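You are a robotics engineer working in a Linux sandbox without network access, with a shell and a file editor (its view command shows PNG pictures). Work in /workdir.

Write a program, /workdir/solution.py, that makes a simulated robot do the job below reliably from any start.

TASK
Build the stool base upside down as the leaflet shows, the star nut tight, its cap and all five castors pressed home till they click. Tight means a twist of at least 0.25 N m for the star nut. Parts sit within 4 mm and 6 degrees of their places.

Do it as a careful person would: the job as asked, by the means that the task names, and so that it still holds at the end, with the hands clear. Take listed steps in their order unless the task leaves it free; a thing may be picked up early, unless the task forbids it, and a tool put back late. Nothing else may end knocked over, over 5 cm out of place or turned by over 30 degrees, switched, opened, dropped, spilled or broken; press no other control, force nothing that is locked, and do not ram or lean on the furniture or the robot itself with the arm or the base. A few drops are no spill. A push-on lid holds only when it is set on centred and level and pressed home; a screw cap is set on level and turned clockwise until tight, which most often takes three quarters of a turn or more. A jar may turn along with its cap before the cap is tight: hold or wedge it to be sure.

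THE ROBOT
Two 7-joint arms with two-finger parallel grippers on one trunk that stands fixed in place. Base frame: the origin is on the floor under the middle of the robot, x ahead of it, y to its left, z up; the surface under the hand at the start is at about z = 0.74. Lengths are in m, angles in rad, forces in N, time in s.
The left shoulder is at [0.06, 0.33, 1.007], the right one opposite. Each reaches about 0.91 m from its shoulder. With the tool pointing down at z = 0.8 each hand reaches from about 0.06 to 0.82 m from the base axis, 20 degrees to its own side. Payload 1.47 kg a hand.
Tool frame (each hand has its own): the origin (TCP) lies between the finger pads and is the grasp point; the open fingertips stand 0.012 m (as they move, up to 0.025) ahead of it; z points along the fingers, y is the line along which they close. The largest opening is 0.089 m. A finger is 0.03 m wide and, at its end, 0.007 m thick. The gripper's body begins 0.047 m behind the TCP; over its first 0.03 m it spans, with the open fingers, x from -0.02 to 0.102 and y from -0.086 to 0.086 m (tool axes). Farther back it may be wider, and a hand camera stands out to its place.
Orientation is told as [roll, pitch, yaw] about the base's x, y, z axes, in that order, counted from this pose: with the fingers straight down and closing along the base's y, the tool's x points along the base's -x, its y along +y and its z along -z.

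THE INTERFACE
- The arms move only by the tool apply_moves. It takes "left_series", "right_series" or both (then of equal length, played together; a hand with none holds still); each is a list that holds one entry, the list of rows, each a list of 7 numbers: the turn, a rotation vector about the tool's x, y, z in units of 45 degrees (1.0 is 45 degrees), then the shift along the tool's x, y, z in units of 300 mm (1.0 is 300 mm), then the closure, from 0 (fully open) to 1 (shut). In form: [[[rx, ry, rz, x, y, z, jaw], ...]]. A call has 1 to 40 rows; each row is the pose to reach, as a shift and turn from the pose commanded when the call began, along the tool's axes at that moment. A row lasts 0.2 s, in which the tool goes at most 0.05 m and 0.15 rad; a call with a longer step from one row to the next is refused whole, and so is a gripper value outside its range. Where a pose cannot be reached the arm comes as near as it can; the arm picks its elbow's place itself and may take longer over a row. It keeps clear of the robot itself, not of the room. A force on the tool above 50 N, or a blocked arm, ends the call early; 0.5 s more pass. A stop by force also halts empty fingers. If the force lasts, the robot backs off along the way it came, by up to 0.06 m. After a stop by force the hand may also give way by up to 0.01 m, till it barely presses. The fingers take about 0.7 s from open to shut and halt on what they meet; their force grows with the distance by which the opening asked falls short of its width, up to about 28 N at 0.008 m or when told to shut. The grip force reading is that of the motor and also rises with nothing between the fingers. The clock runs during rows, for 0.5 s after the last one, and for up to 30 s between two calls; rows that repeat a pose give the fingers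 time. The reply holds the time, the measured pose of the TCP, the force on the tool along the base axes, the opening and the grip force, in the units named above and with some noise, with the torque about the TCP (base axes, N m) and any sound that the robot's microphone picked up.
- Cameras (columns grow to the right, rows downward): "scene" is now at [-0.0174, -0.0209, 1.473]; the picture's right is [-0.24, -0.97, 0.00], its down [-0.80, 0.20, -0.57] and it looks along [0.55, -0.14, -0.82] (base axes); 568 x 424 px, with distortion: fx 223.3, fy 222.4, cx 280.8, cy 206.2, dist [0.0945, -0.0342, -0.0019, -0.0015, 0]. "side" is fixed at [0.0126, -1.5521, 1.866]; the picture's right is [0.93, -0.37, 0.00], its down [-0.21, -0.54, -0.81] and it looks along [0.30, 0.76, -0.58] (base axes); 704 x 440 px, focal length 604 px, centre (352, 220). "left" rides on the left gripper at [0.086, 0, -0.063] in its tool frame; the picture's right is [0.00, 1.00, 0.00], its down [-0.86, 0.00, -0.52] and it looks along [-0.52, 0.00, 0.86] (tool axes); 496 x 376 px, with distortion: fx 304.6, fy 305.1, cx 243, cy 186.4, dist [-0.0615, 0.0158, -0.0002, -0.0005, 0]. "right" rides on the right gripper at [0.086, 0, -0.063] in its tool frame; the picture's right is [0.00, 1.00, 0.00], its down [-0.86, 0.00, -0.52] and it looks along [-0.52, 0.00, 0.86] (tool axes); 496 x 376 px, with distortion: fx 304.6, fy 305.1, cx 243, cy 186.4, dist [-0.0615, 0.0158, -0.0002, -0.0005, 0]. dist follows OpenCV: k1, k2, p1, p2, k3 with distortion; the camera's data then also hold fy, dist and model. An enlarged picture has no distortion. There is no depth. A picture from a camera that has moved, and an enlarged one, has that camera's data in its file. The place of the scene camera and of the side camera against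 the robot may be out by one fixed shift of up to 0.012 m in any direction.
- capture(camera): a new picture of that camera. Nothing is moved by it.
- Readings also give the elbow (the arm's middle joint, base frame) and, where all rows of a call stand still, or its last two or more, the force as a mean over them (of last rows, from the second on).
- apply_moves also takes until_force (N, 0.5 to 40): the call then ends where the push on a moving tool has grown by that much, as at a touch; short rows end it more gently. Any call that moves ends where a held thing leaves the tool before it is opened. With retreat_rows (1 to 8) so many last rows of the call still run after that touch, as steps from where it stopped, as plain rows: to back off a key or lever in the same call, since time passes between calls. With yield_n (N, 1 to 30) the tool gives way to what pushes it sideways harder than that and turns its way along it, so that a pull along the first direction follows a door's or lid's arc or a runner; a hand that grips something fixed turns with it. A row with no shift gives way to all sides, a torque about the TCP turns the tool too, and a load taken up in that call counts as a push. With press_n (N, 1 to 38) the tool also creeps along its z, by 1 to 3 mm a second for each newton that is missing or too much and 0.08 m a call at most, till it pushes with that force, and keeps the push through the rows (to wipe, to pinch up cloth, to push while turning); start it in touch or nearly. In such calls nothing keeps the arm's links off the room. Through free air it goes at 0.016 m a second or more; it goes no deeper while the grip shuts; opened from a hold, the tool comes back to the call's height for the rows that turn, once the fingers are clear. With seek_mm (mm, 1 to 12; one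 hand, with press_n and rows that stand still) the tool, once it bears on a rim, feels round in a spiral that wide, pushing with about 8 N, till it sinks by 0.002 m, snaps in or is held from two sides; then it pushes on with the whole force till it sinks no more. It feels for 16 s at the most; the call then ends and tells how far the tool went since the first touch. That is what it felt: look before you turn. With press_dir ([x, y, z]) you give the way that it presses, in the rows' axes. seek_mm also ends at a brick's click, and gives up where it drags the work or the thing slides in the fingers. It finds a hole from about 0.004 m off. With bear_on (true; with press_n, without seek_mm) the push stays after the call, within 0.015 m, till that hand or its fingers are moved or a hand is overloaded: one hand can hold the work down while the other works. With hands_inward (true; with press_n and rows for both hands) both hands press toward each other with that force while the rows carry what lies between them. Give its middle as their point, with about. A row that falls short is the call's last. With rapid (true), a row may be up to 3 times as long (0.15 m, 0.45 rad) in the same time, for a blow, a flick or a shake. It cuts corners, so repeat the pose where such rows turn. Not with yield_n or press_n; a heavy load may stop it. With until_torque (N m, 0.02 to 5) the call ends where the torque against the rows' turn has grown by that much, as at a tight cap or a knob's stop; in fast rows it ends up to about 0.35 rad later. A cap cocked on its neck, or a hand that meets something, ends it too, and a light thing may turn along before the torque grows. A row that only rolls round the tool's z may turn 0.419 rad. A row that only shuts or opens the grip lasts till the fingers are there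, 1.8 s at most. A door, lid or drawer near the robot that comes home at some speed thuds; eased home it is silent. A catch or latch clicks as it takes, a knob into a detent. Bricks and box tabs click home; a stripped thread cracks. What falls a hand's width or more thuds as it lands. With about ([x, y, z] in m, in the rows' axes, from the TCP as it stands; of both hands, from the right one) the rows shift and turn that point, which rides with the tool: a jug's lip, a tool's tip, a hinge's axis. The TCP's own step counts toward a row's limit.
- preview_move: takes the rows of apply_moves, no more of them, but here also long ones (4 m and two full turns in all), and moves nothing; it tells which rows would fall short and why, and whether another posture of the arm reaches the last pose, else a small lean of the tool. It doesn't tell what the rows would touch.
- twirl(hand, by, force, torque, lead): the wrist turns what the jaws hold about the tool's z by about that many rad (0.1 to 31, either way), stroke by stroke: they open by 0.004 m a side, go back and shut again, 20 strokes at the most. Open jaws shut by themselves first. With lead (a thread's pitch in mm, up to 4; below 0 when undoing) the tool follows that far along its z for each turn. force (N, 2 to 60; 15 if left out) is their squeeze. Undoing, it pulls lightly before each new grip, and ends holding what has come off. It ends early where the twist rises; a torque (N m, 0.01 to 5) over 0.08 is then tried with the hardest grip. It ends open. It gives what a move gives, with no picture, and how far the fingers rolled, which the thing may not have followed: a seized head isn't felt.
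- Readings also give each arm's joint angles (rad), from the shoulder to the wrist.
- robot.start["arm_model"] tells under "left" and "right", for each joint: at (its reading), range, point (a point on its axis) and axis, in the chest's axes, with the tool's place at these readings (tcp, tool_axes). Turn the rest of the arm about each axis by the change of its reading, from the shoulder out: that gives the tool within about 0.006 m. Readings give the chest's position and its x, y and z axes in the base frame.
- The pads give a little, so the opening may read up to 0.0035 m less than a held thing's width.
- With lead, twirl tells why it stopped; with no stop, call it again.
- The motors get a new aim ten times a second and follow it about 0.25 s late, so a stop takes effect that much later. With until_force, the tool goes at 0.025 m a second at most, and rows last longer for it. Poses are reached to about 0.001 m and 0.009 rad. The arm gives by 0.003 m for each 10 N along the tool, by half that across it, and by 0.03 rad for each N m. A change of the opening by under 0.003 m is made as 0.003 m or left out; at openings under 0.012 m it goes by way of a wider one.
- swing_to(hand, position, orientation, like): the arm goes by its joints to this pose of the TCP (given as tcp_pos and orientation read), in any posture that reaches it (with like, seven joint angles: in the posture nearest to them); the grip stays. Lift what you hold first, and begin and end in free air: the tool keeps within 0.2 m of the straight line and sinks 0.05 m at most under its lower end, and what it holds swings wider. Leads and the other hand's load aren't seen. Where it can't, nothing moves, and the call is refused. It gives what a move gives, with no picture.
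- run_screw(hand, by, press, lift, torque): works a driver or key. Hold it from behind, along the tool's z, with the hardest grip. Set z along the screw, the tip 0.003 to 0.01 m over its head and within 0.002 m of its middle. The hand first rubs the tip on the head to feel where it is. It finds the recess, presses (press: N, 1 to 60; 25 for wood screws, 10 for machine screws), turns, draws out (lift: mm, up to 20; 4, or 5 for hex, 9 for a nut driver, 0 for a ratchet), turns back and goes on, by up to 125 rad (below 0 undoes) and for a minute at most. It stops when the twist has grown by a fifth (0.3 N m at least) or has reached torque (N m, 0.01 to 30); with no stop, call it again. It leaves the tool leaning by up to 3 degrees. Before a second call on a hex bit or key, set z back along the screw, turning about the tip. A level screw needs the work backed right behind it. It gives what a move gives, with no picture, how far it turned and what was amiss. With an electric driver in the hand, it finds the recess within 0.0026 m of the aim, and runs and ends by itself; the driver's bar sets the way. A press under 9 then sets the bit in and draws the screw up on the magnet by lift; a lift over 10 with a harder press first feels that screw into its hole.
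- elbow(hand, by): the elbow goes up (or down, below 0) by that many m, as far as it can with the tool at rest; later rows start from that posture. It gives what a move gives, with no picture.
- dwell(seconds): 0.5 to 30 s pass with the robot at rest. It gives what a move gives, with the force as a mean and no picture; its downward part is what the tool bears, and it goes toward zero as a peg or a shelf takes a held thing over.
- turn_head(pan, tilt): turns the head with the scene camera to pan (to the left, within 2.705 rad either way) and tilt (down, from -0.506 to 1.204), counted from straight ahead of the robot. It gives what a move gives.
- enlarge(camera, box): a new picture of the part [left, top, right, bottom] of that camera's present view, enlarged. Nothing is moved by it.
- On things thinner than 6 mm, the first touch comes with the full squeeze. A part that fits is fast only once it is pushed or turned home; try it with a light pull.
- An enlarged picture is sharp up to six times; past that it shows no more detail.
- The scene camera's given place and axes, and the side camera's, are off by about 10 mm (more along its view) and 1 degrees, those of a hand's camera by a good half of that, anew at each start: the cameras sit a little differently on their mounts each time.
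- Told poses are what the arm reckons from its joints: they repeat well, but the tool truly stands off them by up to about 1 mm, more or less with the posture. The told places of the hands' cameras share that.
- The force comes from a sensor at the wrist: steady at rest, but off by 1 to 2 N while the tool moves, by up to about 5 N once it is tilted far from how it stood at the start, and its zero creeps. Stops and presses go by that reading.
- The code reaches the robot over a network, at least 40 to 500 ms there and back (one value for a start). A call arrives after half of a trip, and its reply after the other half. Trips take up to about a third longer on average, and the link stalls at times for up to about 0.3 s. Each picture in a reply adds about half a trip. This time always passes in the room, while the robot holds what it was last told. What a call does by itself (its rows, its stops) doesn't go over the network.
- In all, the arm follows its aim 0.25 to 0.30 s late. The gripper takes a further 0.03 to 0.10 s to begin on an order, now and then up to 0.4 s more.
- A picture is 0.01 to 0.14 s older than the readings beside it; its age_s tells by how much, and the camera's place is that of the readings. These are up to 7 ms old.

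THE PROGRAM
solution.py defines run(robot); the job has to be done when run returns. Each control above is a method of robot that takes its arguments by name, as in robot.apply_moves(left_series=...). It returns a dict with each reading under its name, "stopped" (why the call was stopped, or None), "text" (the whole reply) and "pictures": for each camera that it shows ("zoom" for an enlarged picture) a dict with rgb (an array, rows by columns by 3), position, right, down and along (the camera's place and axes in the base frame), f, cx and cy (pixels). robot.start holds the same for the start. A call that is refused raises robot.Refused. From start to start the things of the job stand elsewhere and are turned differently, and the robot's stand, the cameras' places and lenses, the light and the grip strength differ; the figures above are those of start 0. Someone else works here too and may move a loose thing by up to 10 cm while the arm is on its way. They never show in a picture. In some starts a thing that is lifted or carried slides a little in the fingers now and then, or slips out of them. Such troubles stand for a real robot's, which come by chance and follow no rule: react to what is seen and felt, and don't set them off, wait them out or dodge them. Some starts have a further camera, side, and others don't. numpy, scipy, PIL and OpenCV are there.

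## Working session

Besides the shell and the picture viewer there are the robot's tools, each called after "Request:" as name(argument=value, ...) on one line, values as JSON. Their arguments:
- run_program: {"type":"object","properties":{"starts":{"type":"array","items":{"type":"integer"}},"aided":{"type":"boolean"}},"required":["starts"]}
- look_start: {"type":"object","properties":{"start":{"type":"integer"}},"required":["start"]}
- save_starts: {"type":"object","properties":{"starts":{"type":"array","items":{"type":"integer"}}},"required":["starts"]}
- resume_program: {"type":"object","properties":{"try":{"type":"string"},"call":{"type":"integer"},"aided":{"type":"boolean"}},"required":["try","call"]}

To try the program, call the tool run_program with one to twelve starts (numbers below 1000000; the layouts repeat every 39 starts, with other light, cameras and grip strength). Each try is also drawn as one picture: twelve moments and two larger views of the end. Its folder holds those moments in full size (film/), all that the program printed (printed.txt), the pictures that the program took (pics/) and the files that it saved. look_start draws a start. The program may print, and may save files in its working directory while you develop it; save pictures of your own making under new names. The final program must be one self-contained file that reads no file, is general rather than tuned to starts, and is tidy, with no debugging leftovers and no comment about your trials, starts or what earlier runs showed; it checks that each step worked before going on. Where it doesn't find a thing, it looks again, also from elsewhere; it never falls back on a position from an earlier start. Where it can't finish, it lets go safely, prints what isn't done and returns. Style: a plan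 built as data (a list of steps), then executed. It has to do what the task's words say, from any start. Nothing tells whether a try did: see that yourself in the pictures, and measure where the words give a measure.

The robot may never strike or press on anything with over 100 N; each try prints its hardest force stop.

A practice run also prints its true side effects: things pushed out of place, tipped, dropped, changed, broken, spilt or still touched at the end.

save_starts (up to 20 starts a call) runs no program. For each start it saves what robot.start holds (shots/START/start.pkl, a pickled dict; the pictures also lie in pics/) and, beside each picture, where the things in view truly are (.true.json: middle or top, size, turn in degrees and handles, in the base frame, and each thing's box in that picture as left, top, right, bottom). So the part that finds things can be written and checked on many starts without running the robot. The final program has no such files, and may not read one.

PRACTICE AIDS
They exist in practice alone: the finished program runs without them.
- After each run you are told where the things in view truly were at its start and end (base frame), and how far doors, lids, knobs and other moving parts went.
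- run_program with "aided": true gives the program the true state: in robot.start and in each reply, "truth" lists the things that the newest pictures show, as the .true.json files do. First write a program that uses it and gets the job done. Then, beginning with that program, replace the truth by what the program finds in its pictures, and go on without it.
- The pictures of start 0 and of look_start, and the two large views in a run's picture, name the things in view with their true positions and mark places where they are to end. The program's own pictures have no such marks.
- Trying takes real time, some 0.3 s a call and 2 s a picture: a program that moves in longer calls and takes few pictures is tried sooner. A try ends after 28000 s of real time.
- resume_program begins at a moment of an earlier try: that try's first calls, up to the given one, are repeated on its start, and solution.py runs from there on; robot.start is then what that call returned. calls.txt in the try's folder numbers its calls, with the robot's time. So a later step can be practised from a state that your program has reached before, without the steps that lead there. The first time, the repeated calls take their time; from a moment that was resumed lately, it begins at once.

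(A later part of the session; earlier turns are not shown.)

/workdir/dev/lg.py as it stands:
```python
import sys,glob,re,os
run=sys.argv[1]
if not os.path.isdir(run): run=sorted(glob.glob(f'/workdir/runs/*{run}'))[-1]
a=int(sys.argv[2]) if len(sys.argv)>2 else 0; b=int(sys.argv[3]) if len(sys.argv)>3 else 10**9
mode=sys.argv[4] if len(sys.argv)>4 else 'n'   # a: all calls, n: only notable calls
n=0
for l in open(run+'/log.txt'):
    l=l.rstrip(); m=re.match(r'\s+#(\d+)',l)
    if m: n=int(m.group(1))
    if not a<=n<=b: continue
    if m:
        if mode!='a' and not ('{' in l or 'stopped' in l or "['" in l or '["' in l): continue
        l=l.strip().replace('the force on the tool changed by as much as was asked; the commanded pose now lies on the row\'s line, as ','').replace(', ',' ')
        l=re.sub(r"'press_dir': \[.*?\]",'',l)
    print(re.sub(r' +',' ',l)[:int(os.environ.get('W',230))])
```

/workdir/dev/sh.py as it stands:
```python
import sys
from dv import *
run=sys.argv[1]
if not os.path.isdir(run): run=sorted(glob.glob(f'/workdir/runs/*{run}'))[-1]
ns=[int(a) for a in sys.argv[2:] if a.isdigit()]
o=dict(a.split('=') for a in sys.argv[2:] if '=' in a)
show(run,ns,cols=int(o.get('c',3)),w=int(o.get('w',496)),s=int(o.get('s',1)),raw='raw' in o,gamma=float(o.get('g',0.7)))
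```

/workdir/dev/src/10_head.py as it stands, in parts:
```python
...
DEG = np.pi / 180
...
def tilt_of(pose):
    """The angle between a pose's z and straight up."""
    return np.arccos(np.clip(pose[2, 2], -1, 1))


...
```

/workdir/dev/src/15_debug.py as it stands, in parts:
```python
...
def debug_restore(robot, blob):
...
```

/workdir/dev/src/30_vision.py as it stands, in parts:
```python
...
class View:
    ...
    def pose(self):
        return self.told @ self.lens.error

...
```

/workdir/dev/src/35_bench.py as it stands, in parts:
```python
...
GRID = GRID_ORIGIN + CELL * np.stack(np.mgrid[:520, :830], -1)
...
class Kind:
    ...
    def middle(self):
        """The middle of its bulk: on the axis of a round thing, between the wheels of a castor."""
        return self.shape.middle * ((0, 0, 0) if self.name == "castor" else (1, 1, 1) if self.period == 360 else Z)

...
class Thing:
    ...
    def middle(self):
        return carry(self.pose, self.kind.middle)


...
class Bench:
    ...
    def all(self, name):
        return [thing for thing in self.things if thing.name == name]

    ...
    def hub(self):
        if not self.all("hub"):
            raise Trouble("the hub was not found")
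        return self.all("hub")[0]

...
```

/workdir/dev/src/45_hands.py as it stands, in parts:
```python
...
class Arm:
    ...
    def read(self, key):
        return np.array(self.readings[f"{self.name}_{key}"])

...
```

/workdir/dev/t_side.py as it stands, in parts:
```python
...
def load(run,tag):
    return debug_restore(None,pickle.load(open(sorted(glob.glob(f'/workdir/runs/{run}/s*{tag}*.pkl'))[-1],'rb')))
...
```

```bash
cd /workdir/dev; grep -n "TROUBLE" ../runs/020_start148/log.txt | cut -c1-150; grep -n -B22 -A2 "castor slipped" ../runs/020_start148/log.txt | sed 's/  */ /g; s/, / /g' | cut -c1-210
```

```text
188:TROUBLE drop the five legs into the hub the fingers met something on their way down to the leg 
758:TROUBLE press the five castors home the castor slipped out of the fingers 
969:TROUBLE press the five castors home the castor slipped out of the fingers 
1087:TROUBLE press the five castors home no castor was found 
1145:TROUBLE press the five castors home no castor was found 
1183:TROUBLE press the five castors home no castor was found 
1243:TROUBLE press the five castors home no castor was found 
1292:TROUBLE press the five castors home no castor was found 
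1330:TROUBLE press the five castors home no castor was found 
736-plan castor [ 0.3473 -0.0466 0.764 ] 2.948
737- #437 t=971.8 r apply [0.3809 -0.0277 0.8614] F [-0.4 -0.1 0.1] M [0.02 -0.03 -0.02] gap 0.0888 0 
738- #438 t=975.3 r swing [0.3575 0.0277 0.8635] F [0.0 -0.1 0.4] M [0.0 -0.01 -0.02] gap 0.0888 0.2 
739- #439 t=976.4 r apply [0.3568 0.028 0.8576] F [-0.1 -0.1 -0.2] M [0.03 0.04 -0.03] gap 0.0888 0.2 
740- #440 look r [ 0.8 1.1 0.4 -3.1 -2.4 2.2]
741-leg [-1.2 -1.58 0.09 -0. -0.04 -8.46] [0.8443 0.8444]
742-pick castor right cost 2.948 lean 55 34.99 slope 6.63e-05 open 0.065 [-0.009 0. 0.0145]
743- #441 t=977.8 r apply [0.3573 0.0277 0.9041] F [-0.4 0.6 0.0] M [-0.05 -0.01 0.0] gap 0.0888 0.1 
744- #442 t=984.1 r swing [0.3477 -0.0395 0.9044] F [0.1 0.3 0.0] M [-0.03 0.02 -0.01] gap 0.0888 0.1 
745- #443 t=985.5 r apply [0.3476 -0.0411 0.8399] F [-0.7 0.5 0.1] M [-0.02 -0.05 0.08] gap 0.0888 0 
746- #444 look r [ 0.1 0.5 -0.1 -3. -2. -0.2]
747-hover [-0.37 0.02 0.43 0.01 6.37 0.03] 0.8078
748- #445 t=987.1 r apply [0.3483 -0.04 0.8298] F [-0.4 0.3 0.3] M [0.01 -0.03 0.05] gap 0.0648 0 
749- #446 t=990.0 r apply {'until_force': 6} [0.3481 -0.04 0.7795] F [-0.6 0.2 0.0] M [-0.01 -0.04 0.07] gap 0.0648 0.2 
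750- #447 t=991.8 r apply [0.348 -0.0402 0.7796] F [-0.4 0.4 -0.3] M [-0.06 -0.02 0.05] gap 0.0508 27.6 
751- #448 t=993.6 r apply [0.3479 -0.0399 0.8146] F [-0.4 -0.1 -0.8] M [0.02 -0.02 0.04] gap 0.0508 27.9 
752- #449 look r [-0.3 -0. -0.2 2.3 -0. -3.7]
753-load [ 0.8 0.14 -0.06 -4.08 -1.21 0.87] 0.8146 0.5069
754- #450 t=994.7 r apply [0.3475 -0.0407 0.8256] F [-0.9 0.6 -0.8] M [-0.04 -0.06 0.1] gap 0.0508 28.4 
755- #451 t=996.2 r apply [0.4152 -0.039 0.826] F [-0.4 0.2 -1.0] M [-0.04 -0.03 0.05] gap 0.0508 28 
756- #452 t=997.3 r apply [0.4147 -0.0388 0.8843] F [-0.5 0.2 -0.2] M [-0.02 -0.03 0.06] gap 0.0444 2.4 
757- #453 t=997.9 r swing [0.415 -0.0386 0.8848] F [-0.1 0.4 -0.2] M [-0.06 0.01 0.01] gap 0 22.4 stopped (right hand): the held thing left the tool; the commanded pose is now the measured one 
758:TROUBLE press the five castors home the castor slipped out of the fingers 
759- #454 t=999.1 r apply [0.4153 -0.0387 0.8848] F [0.1 0.2 -0.2] M [-0.05 0.02 -0.02] gap 0.008 0 ['heard: thud thud thud']
760- #455 t=1001.2 r apply [0.415 -0.0387 0.9447] F [-0.3 -0.3 -0.3] M [-0.01 -0.01 0.03] gap 0.008 0.2 
--
947- #573 t=1256.5 l swing [0.6256 -0.1427 0.861] F [-0.2 0.5 -0.1] M [-0.1 -0.03 -0.03] gap 0.0888 0 
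948- #574 look l [-0.8 -0.3 0.2 -0. 1.8 0.7]
949-examine castor [ 0.6651 -0.1428 0.7639] 90 0.701
950- leaning [ 0.665 -0.1427 0.7643] 90 0.7088 0.0005879
951-plan castor [ 0.6651 -0.1428 0.7639] None
952-aside castor [ 0.6651 -0.1428 0.7639] -> [ 0.544 -0.544 0.7707] 90
953-plan castor [ 0.544 -0.544 0.7637] 3.203
954-pick castor right cost -0.08521 lean 0.001088 89.99 slope 1.894e-05 open 0.065 [0. 0. 0.0055]
955- #575 t=1281.2 r apply [0.2803 -0.5601 1.0603] F [0.2 0.2 -0.5] M [-0.03 0.02 -0.04] gap 0.0888 0.1 
956- #576 t=1284.3 l swing [0.2794 0.5602 1.0599] F [0.1 0.2 0.1] M [-0.05 0.01 -0.01] gap 0.0888 0.1 
957- #577 t=1288.1 r swing [0.6659 -0.1423 0.8579] F [-0.2 0.6 0.6] M [-0.08 0.0 -0.05] gap 0.0888 0.1 
958- #578 t=1289.2 r apply [0.6643 -0.1437 0.829] F [-0.2 0.4 -0.1] M [-0.06 0.01 -0.04] gap 0.0888 0 
959- #579 look r [ 0.3 0.8 -0.1 -2.2 0.9 2.5]
960-hover [-1. -0.25 0.94 0.08 -5.71 0. ] 0.6573
961- #580 t=1290.8 r apply [0.6661 -0.1415 0.8197] F [-0.2 0.1 0.0] M [-0.01 0.01 -0.04] gap 0.0648 0.1 
962- #581 t=1293.6 r apply {'until_force': 6} [0.6656 -0.1419 0.7695] F [-0.3 0.3 -0.1] M [-0.05 -0.02 -0.04] gap 0.0648 0 
963- #582 t=1295.1 r apply [0.6659 -0.1419 0.7697] F [0.1 0.6 0.0] M [-0.06 0.02 -0.04] gap 0.0496 27.1 
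964- #583 t=1296.9 r apply [0.6655 -0.1418 0.8047] F [0.4 0.0 -0.9] M [0.01 0.09 -0.04] gap 0.0496 27.4 
965- #584 look r [-0.4 0.3 -0. 4.8 -2.3 -2.2]
966-load [ 1.04 -0.52 -0.87 0.38 3.53 2.83] 0.6588 0.4085
967- #585 t=1298.4 r apply [0.6656 -0.1424 0.8724] F [0.3 0.1 -1.7] M [-0.01 0.08 -0.04] gap 0.0496 27.3 
968- #586 t=1301.5 r swing [0.6022 -0.4605 0.876] F [-0.7 -0.2 0.8] M [-0.03 -0.04 -0.03] gap 0 22.4 stopped (right hand): the held thing left the tool; the commanded pose is now the measured one ['heard: thud'
969:TROUBLE press the five castors home the castor slipped out of the fingers 
970- #587 t=1302.8 r apply [0.6028 -0.4608 0.8754] F [0.6 0.3 0.1] M [-0.04 0.11 -0.04] gap 0.008 0 
971- #588 t=1304.8 r apply [0.6034 -0.4603 0.9359] F [0.0 0.4 0.0] M [-0.05 0.03 -0.04] gap 0.008 0.1 
```

```bash
cd /workdir/runs; for f in 0*/log.txt; do python3 - $f <<'E'
import sys,re
L=open(sys.argv[1]).read().split('\n')
for i,l in enumerate(L):
    if 'held thing left' in l:
        j=i-1
        while not L[j].lstrip().startswith('#') or 'look' in L[j]: j-=1
        k=i
        while k>0 and not L[k].startswith('pick'): k-=1
        n=L[k].split()[1]
        f=lambda s:re.sub(r' F \[.*gap',' gap',s.strip().replace(', ',' '))[:95]
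        print(sys.argv[1][:12],n,'|',f(L[j]),'\n      ',f(l))
        m=i
        out=[]
        for x in L[i:i+140]:
            if x.startswith('STATE'): break
            if x.startswith('found '+n): out.append(re.sub(r'\s+',' ',x[7+len(n):]))
        print('       ',out[:7])
E
done 2>&1 | cut -c1-330
```

```text
012_start47/ leg | #67 t=140.3 r apply  [0.4951 0.1623 0.8144] gap 0.0299 28.1 
       #69 t=141.9 r apply  [0.4948 0.1619 0.8837] gap 0 21.2 stopped in row 3 (right hand): the held 
        ['[0.3916 0.3829 0.7586] 1.27 0', '[0.6876 0.1685 0.7586] 1.27 0', '[0.5864 0.4769 0.7586] 1.19 0', '[0.4714 0.4203 0.7586] 1.17 0', '[0.5089 0.1615 0.7586] 1.15 0', '[0.9171 0.6622 0.7586] 0.36 180', '[ 0.747 -0.0458 0.7556] 0.29 90']
012_start47/ leg | #69 t=141.9 r apply  [0.4948 0.1619 0.8837] gap 0 21.2 stopped in row 3 (right hand): the held  
       TROUBLE drop the five legs into the hub the right hand did not get where it was sent (stopped i
        ['[0.3916 0.3829 0.7586] 1.27 0', '[0.6876 0.1685 0.7586] 1.27 0', '[0.5864 0.4769 0.7586] 1.19 0', '[0.4714 0.4203 0.7586] 1.17 0', '[0.5089 0.1615 0.7586] 1.15 0', '[0.9171 0.6622 0.7586] 0.36 180', '[ 0.747 -0.0458 0.7556] 0.29 90']
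012_start47/ leg | #145 t=270.3 l apply  [0.3921 0.3677 0.8148] gap 0.0299 27.8 
       #147 t=272.0 l apply  [0.3922 0.3675 0.8842] gap 0 20.8 stopped in row 3 (left hand): the held 
        ['[0.4713 0.4204 0.7587] 1.19 0', '[0.5866 0.4767 0.7587] 1.07 0', '[ 0.7534 -0.0522 0.7556] 0.32 90', '[ 0.8081 -0.5465 0.7556] 0.28 90', '[ 0.7389 -0.1265 0.7556] 0.25 90']
012_start47/ leg | #147 t=272.0 l apply  [0.3922 0.3675 0.8842] gap 0 20.8 stopped in row 3 (left hand): the held  
       TROUBLE drop the five legs into the hub the left hand did not get where it was sent (stopped in
        ['[0.4713 0.4204 0.7587] 1.19 0', '[0.5866 0.4767 0.7587] 1.07 0', '[ 0.7534 -0.0522 0.7556] 0.32 90', '[ 0.8081 -0.5465 0.7556] 0.28 90', '[ 0.7389 -0.1265 0.7556] 0.25 90']
014_start1/l leg | #221 t=501.4 r swing  [0.3617 -0.0259 0.8828] gap 0.0273 27.6 
       #222 t=502.4 r apply  [0.362 -0.0245 0.8283] gap 0 17.9 stopped in row 3 (right hand): the held
        []
014_start4/l hub | #338 t=755.0 l apply  [0.4988 0.0309 0.8449] gap 0.0093 27.7 
       #340 t=757.3 l apply  [0.499 0.031 0.9156] gap 0 21.3 stopped in row 3 (left hand): the held th
        []
015_start42/ leg | #140 t=289.1 l apply  [0.6181 0.3892 0.8155] gap 0.03 28 
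       #142 t=290.9 l apply  [0.6174 0.389 0.8838] gap 0 20 stopped in row 3 (left hand): the held thi
        ['[0.4264 0.3851 0.759 ] 1.34 0.67 0', '[0.8494 0.4254 0.7589] 1.09 0.54 0', '[0.5803 0.3777 0.7559] 0.98 0.51 90', '[0.9298 0.6133 0.7559] 0.36 0.17 90', '[ 0.8662 -0.5921 0.7555] 0.39 0.3 90']
015_start44/ leg | #99 t=218.8 r apply  [0.5584 0.1644 0.8166] gap 0.0316 27.9 
       #101 t=220.3 r apply  [0.5586 0.1646 0.886] gap 0 21.5 stopped in row 3 (right hand): the held 
        ['[0.372 0.4053 0.7583] 1.23 0.58 0', '[0.4414 0.3795 0.7584] 1.12 0.48 0', '[0.5879 0.1225 0.755 ] 1.03 0.49 90', '[0.6045 0.3024 0.7583] 1.09 0.56 0', '[0.5172 0.4003 0.7584] 1.03 0.51 0', '[ 0.3079 -0.4053 0.7553] 0.49 0.28 90', '[0.8786 0.6173 0.7583] 0.29 0.13 180']
016_start41/ hub | #45 t=133.2 l apply  [0.5992 0.0174 0.8444] gap 0.0092 28.1 
       #47 t=136.2 l apply  [0.5988 0.0176 0.9149] gap 0 23.1 stopped in row 3 (left hand): the held t
        ['[0.6123 0.0297 0.7777] 2.79 0.73 0', '[ 0.6894 -0.3689 0.7775] 0.75 0.1 0', '[0.9409 0.559 0.7776] 0.44 0.11 0']
016_start41/ hub | #47 t=136.2 l apply  [0.5988 0.0176 0.9149] gap 0 23.1 stopped in row 3 (left hand): the held t 
       #48 t=137.4 l swing  [0.5976 0.0171 0.9145] gap 0 22.4 stopped (left hand): the held thing left
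        ['[0.6123 0.0297 0.7777] 2.79 0.73 0', '[ 0.6894 -0.3689 0.7775] 0.75 0.1 0', '[0.9409 0.559 0.7776] 0.44 0.11 0']
016_start41/ hub | #48 t=137.4 l swing  [0.5976 0.0171 0.9145] gap 0 22.4 stopped (left hand): the held thing left 
       TROUBLE set the hub where the base has room the left arm did not swing through (stopped (left h
        ['[0.6123 0.0297 0.7777] 2.79 0.73 0', '[ 0.6894 -0.3689 0.7775] 0.75 0.1 0', '[0.9409 0.559 0.7776] 0.44 0.11 0']
016_start41/ nut | #371 t=841.8 l apply  [0.5434 0.4466 0.8706] gap 0.042 27.1 
       #372 t=844.0 l swing  [0.5797 0.2889 0.8717] gap 0 20.9 stopped (left hand): the held thing lef
        ['[0.6285 0.2394 0.7469] 1.02 0.55 0']
016_start78/ castor | #699 t=1431.7 r apply  [0.4177 -0.6186 0.8016] gap 0.0504 27.1 
       #700 t=1433.4 r apply  [0.4171 -0.6184 0.9122] gap 0 21.1 stopped in row 4 (right hand): the he
        ['[ 0.4144 -0.6185 0.7634] 1.21 0.67 90', '[ 0.2856 -0.6645 0.7635] 0.55 0.24 90', '[ 0.2918 -0.5803 0.7635] 0.44 0.18 90']
016_start89/ castor | #731 t=1510.6 r apply  [0.5524 -0.4704 0.9624] gap 0.0509 28.1 
       #732 t=1514.3 r swing  [0.5561 -0.5236 0.944] gap 0 20.7 stopped (right hand): the held thing l
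        ['[ 0.3799 -0.518 0.7629] 1.15 0.52 90', '[ 0.5874 -0.5576 0.763 ] 0.72 0.27 90', '[0.9358 0.6103 0.763 ] 0.6 0.29 90', '[0.2922 0.532 0.763 ] 0.48 0.19 90']
020_start123 leg | #199 t=399.0 l apply  [0.8703 0.2905 0.8113] gap 0.0328 28 
       #201 t=401.9 l apply  [0.8704 0.2897 0.8861] gap 0 21 stopped in row 3 (left hand): the held th
        ['[0.8535 0.2901 0.759 ] 1.01 0.52 180', '[0.896 0.6214 0.7587] 0.32 0.17 180', '[ 0.855 -0.5929 0.7557] 0.46 0.31 90']
020_start135 leg | #118 t=263.4 r apply  [0.6927 -0.0838 0.7797] gap 0.0299 27.8 
       #119 t=265.1 r apply  [0.6929 -0.0838 0.8157] gap 0 22.6 stopped in row 6 (right hand): the hel
        ['[0.3615 0.1955 0.7585] 1.17 0.57 0', '[ 0.6991 -0.07 0.7585] 1.15 0.56 0', '[0.508 0.2862 0.7589] 1.08 0.55 0', '[ 0.9013 -0.6988 0.7555] 0.39 0.22 90', '[ 0.7486 -0.6991 0.7555] 0.43 0.29 90']
020_start135 plate | #236 t=522.6 r apply  [0.6453 -0.4797 0.8027] gap 0.0387 28 
       #238 t=524.9 r apply  [0.6445 -0.4791 0.8714] gap 0 16.7 stopped in row 3 (right hand): the hel
        ['[ 0.6449 -0.4828 0.7459] 1.49 0.75 0', '[ 0.5445 -0.2888 0.7461] 0.43 0.15 180', '[ 0.4465 -0.5821 0.7457] 0.3 0.15 180']
020_start136 washer | #265 t=545.2 l apply  [0.588 0.3162 0.7993] gap 0.0297 27.7 
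       #267 t=546.7 l apply  [0.588 0.3161 0.865] gap 0 20.3 stopped in row 3 (left hand): the held th
        ['[0.8313 0.1355 0.7407] 0.45 0.25 0', '[0.5721 0.3057 0.741 ] 1.01 0.84 0']
020_start136 washer | #319 t=669.2 l apply {'press_n': 2.5 'press_dir': [-0.0011764713426955823 -0.0 0.99999930795676 
       #320 t=671.1 l apply  [0.5718 0.306 0.7997] gap 0 21.2 stopped in row 6 (left hand): the held t
        ['[0.8221 0.1405 0.741 ] 0.41 0.23 0']
020_start136 washer | #401 t=892.8 l apply  [0.5704 0.3061 0.8695] gap 0.0288 27.7 
       #402 t=894.5 l swing  [0.5956 0.0826 0.8701] gap 0 17.5 stopped (left hand): the held thing lef
        ['[0.8223 0.1336 0.7408] 0.46 0.27 0', '[0.5894 0.0929 0.7826] 0.8 0.71 0']
020_start148 castor | #452 t=997.3 r apply  [0.4147 -0.0388 0.8843] gap 0.0444 2.4 
       #453 t=997.9 r swing  [0.415 -0.0386 0.8848] gap 0 22.4 stopped (right hand): the held thing le
        ['[ 0.6648 -0.1431 0.7639] 1.22 0.62 90', '[ 0.389 -0.5468 0.7637] 1.15 0.58 90', '[ 0.6107 -0.2846 0.764 ] 1.01 0.58 90', '[0.8551 0.5735 0.7638] 0.5 0.28 90', '[ 0.2876 -0.5811 0.7637] 0.36 0.14 90', '[0.2858 0.5066 0.7637] 0.28 0.14 90', '[ 0.2876 -0.5811 0.7637] 0.36 0.14 90']
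020_start148 castor | #585 t=1298.4 r apply  [0.6656 -0.1424 0.8724] gap 0.0496 27.3 
       #586 t=1301.5 r swing  [0.6022 -0.4605 0.876] gap 0 22.4 stopped (right hand): the held thing l
        ['[ 0.5773 -0.5051 0.7639] 1.05 0.55 90', '[0.9282 0.5637 0.7638] 0.56 0.27 90', '[0.2872 0.5432 0.7637] 0.38 0.14 90', '[ 0.3134 -0.3104 0.7637] 0.44 0.22 90', '[0.2872 0.5432 0.7637] 0.38 0.14 90', '[ 0.3134 -0.3104 0.7637] 0.44 0.22 90', '[0.3578 0.5731 0.7637] 0.53 0.32 90']
020_start152 castor | #434 t=957.2 l apply  [0.5638 0.2468 0.8017] gap 0.0503 27.5 
       #436 t=958.8 l apply  [0.5636 0.2463 0.8721] gap 0.0099 3.6 stopped in row 3 (left hand): the h
        ['[ 0.3395 -0.4981 0.7633] 1.14 0.54 90', '[ 0.455 -0.4813 0.7633] 1.19 0.61 90', '[0.5706 0.1914 0.7632] 1.04 0.53 90', '[ 0.3288 -0.1416 0.763 ] 1.12 0.62 90', '[ 0.9755 -0.2292 0.7631] 0.43 0.17 90', '[0.3112 0.6245 0.7631] 0.55 0.29 90']
020_start152 castor | #436 t=958.8 l apply  [0.5636 0.2463 0.8721] gap 0.0099 3.6 stopped in row 3 (left hand): the h 
       TROUBLE press the five castors home the left hand did not get where it was sent (stopped in row
        ['[ 0.3395 -0.4981 0.7633] 1.14 0.54 90', '[ 0.455 -0.4813 0.7633] 1.19 0.61 90', '[0.5706 0.1914 0.7632] 1.04 0.53 90', '[ 0.3288 -0.1416 0.763 ] 1.12 0.62 90', '[ 0.9755 -0.2292 0.7631] 0.43 0.17 90', '[0.3112 0.6245 0.7631] 0.55 0.29 90']
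```

```bash
cd /workdir/dev; ls ../runs/020_start148/s*.pkl | tail -22 | xargs -n1 basename | tr '\n' ' '; cat > t_a.py <<'E'
from t_side import *
for f in sorted(glob.glob('/workdir/runs/020_start148/s*press_the_five*.pkl')):
    job=debug_restore(None,pickle.load(open(f,'rb')))
    b=job.bench
    print(f[-28:],[ (t.middle[:2].round(2).tolist(),'F' if t.place is not None else round(tilt_of(t.pose)/DEG)) for t in b.all('castor')])
print(b.hub.pose[:3,3], GRID[b.top].min(0),GRID[b.top].max(0))
E
python3 t_a.py; cat src/40_arms.py; ls ../runs/020_start148/film | head -20
```

```text
s0327_nut_done.pkl s0327_screw_the_star_n.pkl s0359_press_the_cap_ho.pkl s0359_tight.pkl s0392_cap_done.pkl s0392_press_the_five_c.pkl s0426_castor_done.pkl s0426_press_the_five_c.pkl s0488_press_the_five_c.pkl s0526_castor_done.pkl s0526_press_the_five_c.pkl s0566_castor_done.pkl s0566_press_the_five_c.pkl s0629_press_the_five_c.pkl s0662_castor_done.pkl s0662_press_the_five_c.pkl s0702_press_the_five_c.pkl s0729_press_the_five_c.pkl s0771_press_the_five_c.pkl s0804_press_the_five_c.pkl s0831_end.pkl s0831_press_the_five_c.pkl 8/s0392_press_the_five_c.pkl [([0.39, -0.55], 90), ([0.35, -0.05], 90), ([0.67, -0.14], 90), ([0.5, -0.16], 90), ([0.61, -0.28], 90)]
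8/s0426_press_the_five_c.pkl [([0.39, -0.55], 90), ([0.35, -0.05], 90), ([0.67, -0.14], 90), ([0.53, 0.15], 'F'), ([0.61, -0.28], 90)]
8/s0488_press_the_five_c.pkl [([0.53, 0.15], 'F'), ([0.66, -0.14], 90), ([0.39, -0.55], 90), ([0.61, -0.28], 90)]
8/s0526_press_the_five_c.pkl [([0.53, 0.15], 'F'), ([0.66, -0.14], 90), ([0.39, -0.55], 90), ([0.34, 0.04], 'F')]
8/s0566_press_the_five_c.pkl [([0.53, 0.15], 'F'), ([0.66, -0.14], 90), ([0.38, -0.19], 'F'), ([0.34, 0.04], 'F')]
8/s0629_press_the_five_c.pkl [([0.53, 0.15], 'F'), ([0.38, -0.19], 'F'), ([0.34, 0.04], 'F'), ([0.58, -0.51], 90)]
8/s0662_press_the_five_c.pkl [([0.53, 0.15], 'F'), ([0.38, -0.19], 'F'), ([0.34, 0.04], 'F'), ([0.61, -0.2], 'F')]
8/s0702_press_the_five_c.pkl [([0.53, 0.15], 'F'), ([0.38, -0.19], 'F'), ([0.34, 0.04], 'F'), ([0.61, -0.2], 'F')]
8/s0729_press_the_five_c.pkl [([0.53, 0.15], 'F'), ([0.38, -0.19], 'F'), ([0.34, 0.04], 'F'), ([0.61, -0.2], 'F')]
8/s0771_press_the_five_c.pkl [([0.53, 0.15], 'F'), ([0.38, -0.19], 'F'), ([0.34, 0.04], 'F'), ([0.61, -0.2], 'F')]
8/s0804_press_the_five_c.pkl [([0.53, 0.15], 'F'), ([0.38, -0.19], 'F'), ([0.34, 0.04], 'F'), ([0.61, -0.2], 'F')]
8/s0831_press_the_five_c.pkl [([0.53, 0.15], 'F'), ([0.38, -0.19], 'F'), ([0.34, 0.04], 'F'), ([0.61, -0.2], 'F')]
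[ 0.5   -0.03   0.741] [ 0.294 -0.638] [0.968 0.568]
# ----------------------------------------------------------------------------------------------- arms

FINGERS_DOWN = turn(Y, np.pi)
EASY_POSTURE = np.array([0.5, 0.3, -0.15, 1.5, 0.0, 1.2, 0.0])
POSTURE_WEIGHT = np.array([0.0, 0.0, 1.0, 0.0, 0.25, 0.0, 0.0])


class Chain:
    """The joints of one arm; works on many postures at once."""

    def __init__(self, start, hand):
        model = start["arm_model"][hand]
        chest = frame(start["chest position"], *np.array(start["chest axes"]))
        self.zero = np.array(model["at"])
        self.low, self.high = np.array(model["range"]).T
        self.points = carry(chest, model["point"])
        self.axes = unit(np.array(model["axis"]) @ chest[:3, :3].T)
        self.tool = chest @ frame(model["tcp"], *np.array(model["tool_axes"]))
        self.tool[:3, :3] = Rotation.from_matrix(self.tool[:3, :3]).as_matrix()

    def forward(self, joints):
        """Tool poses, and a point and the direction of each joint's axis."""
        poses = np.tile(np.eye(4), (len(joints), 1, 1))
        points, axes = [], []
        for point, axis, angles in zip(self.points, self.axes, (joints - self.zero).T):
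            points.append(poses[:, :3, :3] @ point + poses[:, :3, 3])
            axes.append(poses[:, :3, :3] @ axis)
            link = np.tile(np.eye(4), (len(joints), 1, 1))
            link[:, :3, :3] = Rotation.from_rotvec(angles[:, None] * axis).as_matrix()
            link[:, :3, 3] = point - link[:, :3, :3] @ point
            poses = poses @ link
        return poses @ self.tool, np.stack(points, 1), np.stack(axes, 1)

    def links(self, joints):
        """Points along the forearm and the wrist in each posture."""
        _, points, _ = self.forward(joints)
        shares = np.linspace(0, 1, 5)[:, None]
        return np.concatenate([points[:, None, a] * (1 - shares) + points[:, None, b] * shares
                               for a, b in ((3, 5), (5, 6))], 1)

    def descend(self, goals, joints, rounds, margin):
        """Damped least squares from the given postures; tells which of them arrive."""
        for k in range(rounds + 1):
            poses, points, axes = self.forward(joints)
            error = np.hstack([goals[:, :3, 3] - poses[:, :3, 3],
                               0.25 * rotvec(goals[:, :3, :3] @ poses[:, :3, :3].transpose(0, 2, 1))])
            if k == rounds:
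                return joints, length(error) < 1.5 * MM
            jacobian = np.concatenate([np.cross(axes, poses[:, None, :3, 3] - points), 0.25 * axes], 2)
            if 2 * k > rounds:      # joints that have run into their stops are left there
                jacobian *= (np.minimum(joints - self.low, self.high - joints) > margin + 1e-6)[..., None]
            ease = 0.3 * POSTURE_WEIGHT * (EASY_POSTURE - joints) * (k < rounds - 5)
            error -= np.einsum("nji,nj->ni", jacobian, ease)
            square = jacobian.transpose(0, 2, 1) @ jacobian + 4e-4 * np.eye(6)
            step = ease + (jacobian @ np.linalg.solve(square, error[..., None]))[..., 0]
            step *= np.minimum(1, 0.6 / (np.abs(step).max(1, keepdims=True) + 1e-9))
            joints = np.clip(joints + step, self.low + margin, self.high - margin)

    def solve(self, goals):
        """The easiest posture for each goal, and its strain (infinite where it is out of reach)."""
        goals = np.asarray(goals)
        seeds = np.tile(EASY_POSTURE, (3 * len(goals), 1))
        seeds[:, 6] = np.tile([-2.1, 0.0, 2.1], len(goals))
        joints, arrived = self.descend(np.repeat(goals, 3, 0), seeds, 24, 0.12)
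        strain = np.where(arrived, self.strain(joints), np.inf).reshape(-1, 3)
        best = np.arange(len(goals)), strain.argmin(1)
        return joints.reshape(-1, 3, 7)[best], strain[best]

    def strain(self, joints):
        """Grows near the joints' stops, with a stretched or twisted arm and with the wrist bent back or at the trunk."""
        room = np.minimum(joints - self.low, self.high - joints)
        cramped = (np.clip(1 - room / 0.5, 0, 1) ** 2).sum(1)
        stretched = np.clip(1 - (joints[:, 3] - 0.4) / 0.6, 0, 2) ** 2
        twisted = (POSTURE_WEIGHT * (joints - EASY_POSTURE) ** 2).sum(1)
        hugged = np.clip((0.36 - length(self.forward(joints)[1][:, 5, :2])) / 0.1, 0, 2) ** 2
        bent_back = np.clip((0.3 - joints[:, 5]) / 0.5, 0, 1)
        return cramped + 2 * stretched + 0.3 * twisted + 3 * hugged + bent_back


00_0s.png
01_37s.png
02_127s.png
03_199s.png
04_300s.png
05_437s.png
06_718s.png
07_1037s.png
08_1281s.png
09_1500s.png
10_1865s.png
11_2100s.png
```

```bash
cd /workdir/runs; for s in 120 122 148 121; do echo == $s; grep -B9 "TROUBLE" 020_start$s/log.txt | grep -v swing | sed 's/  */ /g; s/, / /g; s/the force on the tool changed.*//' | cut -c1-190 | head -22; done
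```

```text
== 120
 #182 t=378.4 l apply [0.5625 -0.0319 0.8307] F [-0.2 -1.0 -0.4] M [0.16 -0.04 0.01] gap 0.0884 0.1 
 #183 t=379.3 l apply [0.5624 -0.0313 0.857] F [0.0 -0.9 -0.6] M [0.13 0.0 0.02] gap 0.0884 0 
 #185 t=382.5 l apply [0.825 0.3976 0.8334] F [-0.1 -0.8 -0.4] M [0.14 -0.03 0.05] gap 0.0884 0.1 
 #186 look l [ 0.8 -0.4 0.5 1.6 1.2 0.4]
hover [-1.75 -0.37 -0.11 -0.03 -0.11 -0.43] 0.5825
 #187 t=384.2 l apply [0.8279 0.3963 0.8225] F [-0.2 -0.8 -0.3] M [0.13 -0.04 0.04] gap 0.0564 0 
 #188 t=387.1 l apply {'until_force': 6} [0.8418 0.3947 0.7748] F [-0.2 -0.9 -0.3] M [0.14 -0.05 0.05] gap 0.0564 0 
 #189 t=388.6 l apply [0.8418 0.3947 0.7751] F [-0.2 -1.0 -0.3] M [0.15 -0.05 0.06] gap 0.0377 28.5 
TROUBLE drop the five legs into the hub the fingers did not close on the leg 
== 122
pick leg left cost 0.3333 lean 0.01138 0.003542 slope -0.0001986 open 0.04394 [-0.015 0. 0.0396]
 #138 t=321.7 l apply [0.4162 0.0417 0.8298] F [0.0 0.0 -0.4] M [0.0 0.0 0.0] gap 0.0888 0.1 
 #139 t=322.7 l apply [0.4158 0.0424 0.8582] F [-0.2 0.1 0.1] M [-0.01 -0.01 0.0] gap 0.0888 0.1 
 #141 t=327.7 l apply [0.5179 0.3865 0.8402] F [0.1 -0.2 -0.5] M [0.04 0.02 0.0] gap 0.0888 0 
 #142 look l [ 0.1 0. 0.1 -3.4 4.7 -2.4]
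hover [ 0.42 -0.21 0.11 0.01 0.15 1.94] 0.7597
 #143 t=329.7 l apply [0.5176 0.3877 0.8304] F [0.1 -0.2 -0.1] M [0.03 0.02 0.0] gap 0.044 0.1 
 #144 t=332.7 l apply {'until_force': 6} [0.5194 0.3882 0.7932] F [-0.1 0.2 1.1] M [0.0 0.01 0.01] gap 0.044 0.5 stopped in row 11 (left hand): 
TROUBLE drop the five legs into the hub the fingers met something on their way down to the leg 
--
aside castor [ 0.3528 -0.3861 0.7936] -> [ 0.456 -0.508 0.771] 90
pick castor right cost 1.257 lean 45.05 44.51 slope -0.04229 open 0.065 [0. 0. 0.0055]
 #653 t=1608.8 r apply [0.3678 -0.4099 0.8617] F [0.4 0.2 0.5] M [-0.05 0.04 0.05] gap 0.0888 0 
 #655 t=1611.6 r apply [0.3508 -0.3898 0.8569] F [0.7 0.0 0.8] M [-0.09 0.04 0.11] gap 0.0888 0.2 
 #656 look r [ 0.2 0.7 0.8 -1.7 -0.7 0.3]
hover [ 0.01 0.54 -0.16 -0.36 -0.1 8.44] 0.7321
 #657 t=1613.6 r apply [0.3525 -0.3906 0.8476] F [0.5 0.2 0.7] M [-0.1 0.02 0.09] gap 0.0648 0.1 
 #658 t=1616.5 r apply {'until_force': 6} [0.3539 -0.3903 0.8082] F [0.8 0.2 0.3] M [-0.05 0.06 0.12] gap 0.0648 0.1 stopped in row 11 (right hand): 
TROUBLE press the five castors home the fingers met something on their way down to the castor 
== 148
pick leg left cost 0.3835 lean 0.01036 0.00485 slope -0.0001807 open 0.04394 [-0.015 0. 0.0396]
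 #111 t=272.9 l apply [0.5102 0.0741 0.8298] F [-0.1 0.4 -0.4] M [-0.06 -0.01 0.01] gap 0.0888 0 
 #112 t=273.8 l apply [0.51 0.0743 0.8568] F [0.1 0.5 -0.2] M [-0.08 0.02 0.01] gap 0.0888 0 
 #114 t=277.8 l apply [0.5482 0.288 0.8399] F [0.2 0.5 -0.3] M [-0.08 0.03 0.01] gap 0.0888 0 
 #115 look l [-1. -0.2 -0.2 1.7 1.2 -0.1]
hover [-0.33 -0.09 0.16 -0.01 0. 0.43] 0.7601
 #116 t=279.4 l apply [0.5477 0.2865 0.8297] F [0.0 0.6 -0.1] M [-0.1 0.0 0.01] gap 0.044 0.1 
 #117 t=281.6 l apply {'until_force': 6} [0.5483 0.2866 0.8021] F [-0.9 -0.2 2.1] M [-0.08 -0.09 -0.01] gap 0.044 0 stopped in row 8 (left hand): 
TROUBLE drop the five legs into the hub the fingers met something on their way down to the leg 
--
 #446 t=990.0 r apply {'until_force': 6} [0.3481 -0.04 0.7795] F [-0.6 0.2 0.0] M [-0.01 -0.04 0.07] gap 0.0648 0.2 
 #447 t=991.8 r apply [0.348 -0.0402 0.7796] F [-0.4 0.4 -0.3] M [-0.06 -0.02 0.05] gap 0.0508 27.6 
 #448 t=993.6 r apply [0.3479 -0.0399 0.8146] F [-0.4 -0.1 -0.8] M [0.02 -0.02 0.04] gap 0.0508 27.9 
 #449 look r [-0.3 -0. -0.2 2.3 -0. -3.7]
load [ 0.8 0.14 -0.06 -4.08 -1.21 0.87] 0.8146 0.5069
 #450 t=994.7 r apply [0.3475 -0.0407 0.8256] F [-0.9 0.6 -0.8] M [-0.04 -0.06 0.1] gap 0.0508 28.4 
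 #451 t=996.2 r apply [0.4152 -0.039 0.826] F [-0.4 0.2 -1.0] M [-0.04 -0.03 0.05] gap 0.0508 28 
 #452 t=997.3 r apply [0.4147 -0.0388 0.8843] F [-0.5 0.2 -0.2] M [-0.02 -0.03 0.06] gap 0.0444 2.4 
TROUBLE press the five castors home the castor slipped out of the fingers 
--
hover [-1. -0.25 0.94 0.08 -5.71 0. ] 0.6573
 #580 t=1290.8 r apply [0.6661 -0.1415 0.8197] F [-0.2 0.1 0.0] M [-0.01 0.01 -0.04] gap 0.0648 0.1 
== 121
 #499 t=1111.6 l apply [0.4579 -0.2477 0.8262] F [0.8 -1.4 -2.8] M [-0.34 0.58 -0.36] gap 0.05 28.2 
 #500 look l [ 0.1 0.5 -0.3 0.2 1.6 1.1]
load [ 4.94 -0.38 3.42 -2.22 -230.61 -7.05] 0.5654 0.2246
 #501 t=1114.4 l apply [0.4577 -0.2471 0.942] F [1.2 1.5 1.5] M [-0.13 0.44 -0.22] gap 0.05 27.6 
 #503 t=1119.3 l apply [0.4412 0.1526 0.858] F [-1.4 -0.1 -0.4] M [-0.02 -0.22 -0.03] gap 0.05 27.8 
 #504 look l [-0.4 0.8 0.7 0.5 -1.1 1.5]
load [ 0.46 -0.06 0.83 1.64 -41.05 -3.71] 0.7557 0.5641
leg [ 0.53 -0.86 1.71 -0. 0. -0.01] [0.1947]
TROUBLE press the five castors home a leg is not where it was fitted 
```

```bash
cd /workdir/dev; W=200 python3 lg.py 020_start121 486 505 a; python3 sh.py 020_start121 491 495 500 504 c=4
```

```text
#486 t=1082.5 l apply [0.4311 -0.245 0.8577] F [-0.2 0.3 1.1] M [-0.03 0.04 -0.02] gap 0.0887 0
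#487 look l [ 0.6 -0.1 -0.1 -6. -1.1 6.6]
examine castor [ 0.4695 -0.246 0.7634] 90 0.7061
 leaning [ 0.4691 -0.2458 0.7637] 89 0.7236 0.0006799
plan castor [ 0.4695 -0.246 0.7634] 3.816
#488 t=1091.0 l apply [0.4313 -0.2455 0.8616] F [-0.1 0.3 1.3] M [-0.03 0.06 -0.02] gap 0.0887 0
#489 t=1093.2 l swing [0.4345 0.2071 0.8631] F [-1.8 1.8 -0.3] M [-0.27 -0.21 0.2] gap 0.0887 0.1
#490 t=1094.3 l apply [0.4342 0.2062 0.857] F [-1.7 1.9 -0.4] M [-0.29 -0.21 0.2] gap 0.0887 0
#491 look l [ 0.6 -0.3 0.4 -6.6 2.3 3.2]
leg [ 0.15 -8.77 -0.02 -0.06 -0.01 -24.93] [0.2119 0.8203]
pick castor left cost 3.816 lean 55 34.99 slope -1.473e-05 open 0.065 [-0.0186 0. 0.0251]
#492 t=1096.0 l apply [0.4337 0.2057 0.9029] F [-1.3 1.7 -0.4] M [-0.25 -0.15 0.15] gap 0.0887 0.2
#493 t=1101.6 l swing [0.4596 -0.247 0.9038] F [0.9 1.2 2.1] M [-0.1 0.38 -0.18] gap 0.0887 0
#494 t=1102.9 l apply [0.4598 -0.2468 0.8536] F [0.8 1.4 2.4] M [-0.12 0.41 -0.2] gap 0.0887 0.2
#495 look l [ 0.3 0.1 -0.2 1.3 6.3 0.5]
hover [0.46 0.02 0.66 0.03 3.35 0.02] 0.7546
#496 t=1104.7 l apply [0.4597 -0.246 0.8427] F [0.7 1.2 2.0] M [-0.1 0.35 -0.18] gap 0.0648 0.1
#497 t=1107.8 l apply {'until_force': 6} [0.4588 -0.2463 0.7933] F [0.6 1.3 2.0] M [-0.1 0.35 -0.19] gap 0.0648 0
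#498 t=1109.7 l apply [0.4587 -0.2464 0.7934] F [0.9 1.5 4.8] M [-0.09 0.39 -0.2] gap 0.05 27.9
#499 t=1111.6 l apply [0.4579 -0.2477 0.8262] F [0.8 -1.4 -2.8] M [-0.34 0.58 -0.36] gap 0.05 28.2
#500 look l [ 0.1 0.5 -0.3 0.2 1.6 1.1]
load [ 4.94 -0.38 3.42 -2.22 -230.61 -7.05] 0.5654 0.2246
#501 t=1114.4 l apply [0.4577 -0.2471 0.942] F [1.2 1.5 1.5] M [-0.13 0.44 -0.22] gap 0.05 27.6
#502 t=1117.5 l swing [0.4419 0.1527 0.9526] F [-1.3 -0.4 -0.5] M [0.03 -0.21 -0.05] gap 0.05 27.8
#503 t=1119.3 l apply [0.4412 0.1526 0.858] F [-1.4 -0.1 -0.4] M [-0.02 -0.22 -0.03] gap 0.05 27.8
#504 look l [-0.4 0.8 0.7 0.5 -1.1 1.5]
load [ 0.46 -0.06 0.83 1.64 -41.05 -3.71] 0.7557 0.5641
leg [ 0.53 -0.86 1.71 -0. 0. -0.01] [0.1947]
TROUBLE press the five castors home a leg is not where it was fitted
#505 t=1121.9 l apply [0.4418 0.1522 0.9182] F [-1.5 -0.1 -0.5] M [-0.02 -0.23 -0.03] gap 0.05 27.8
```

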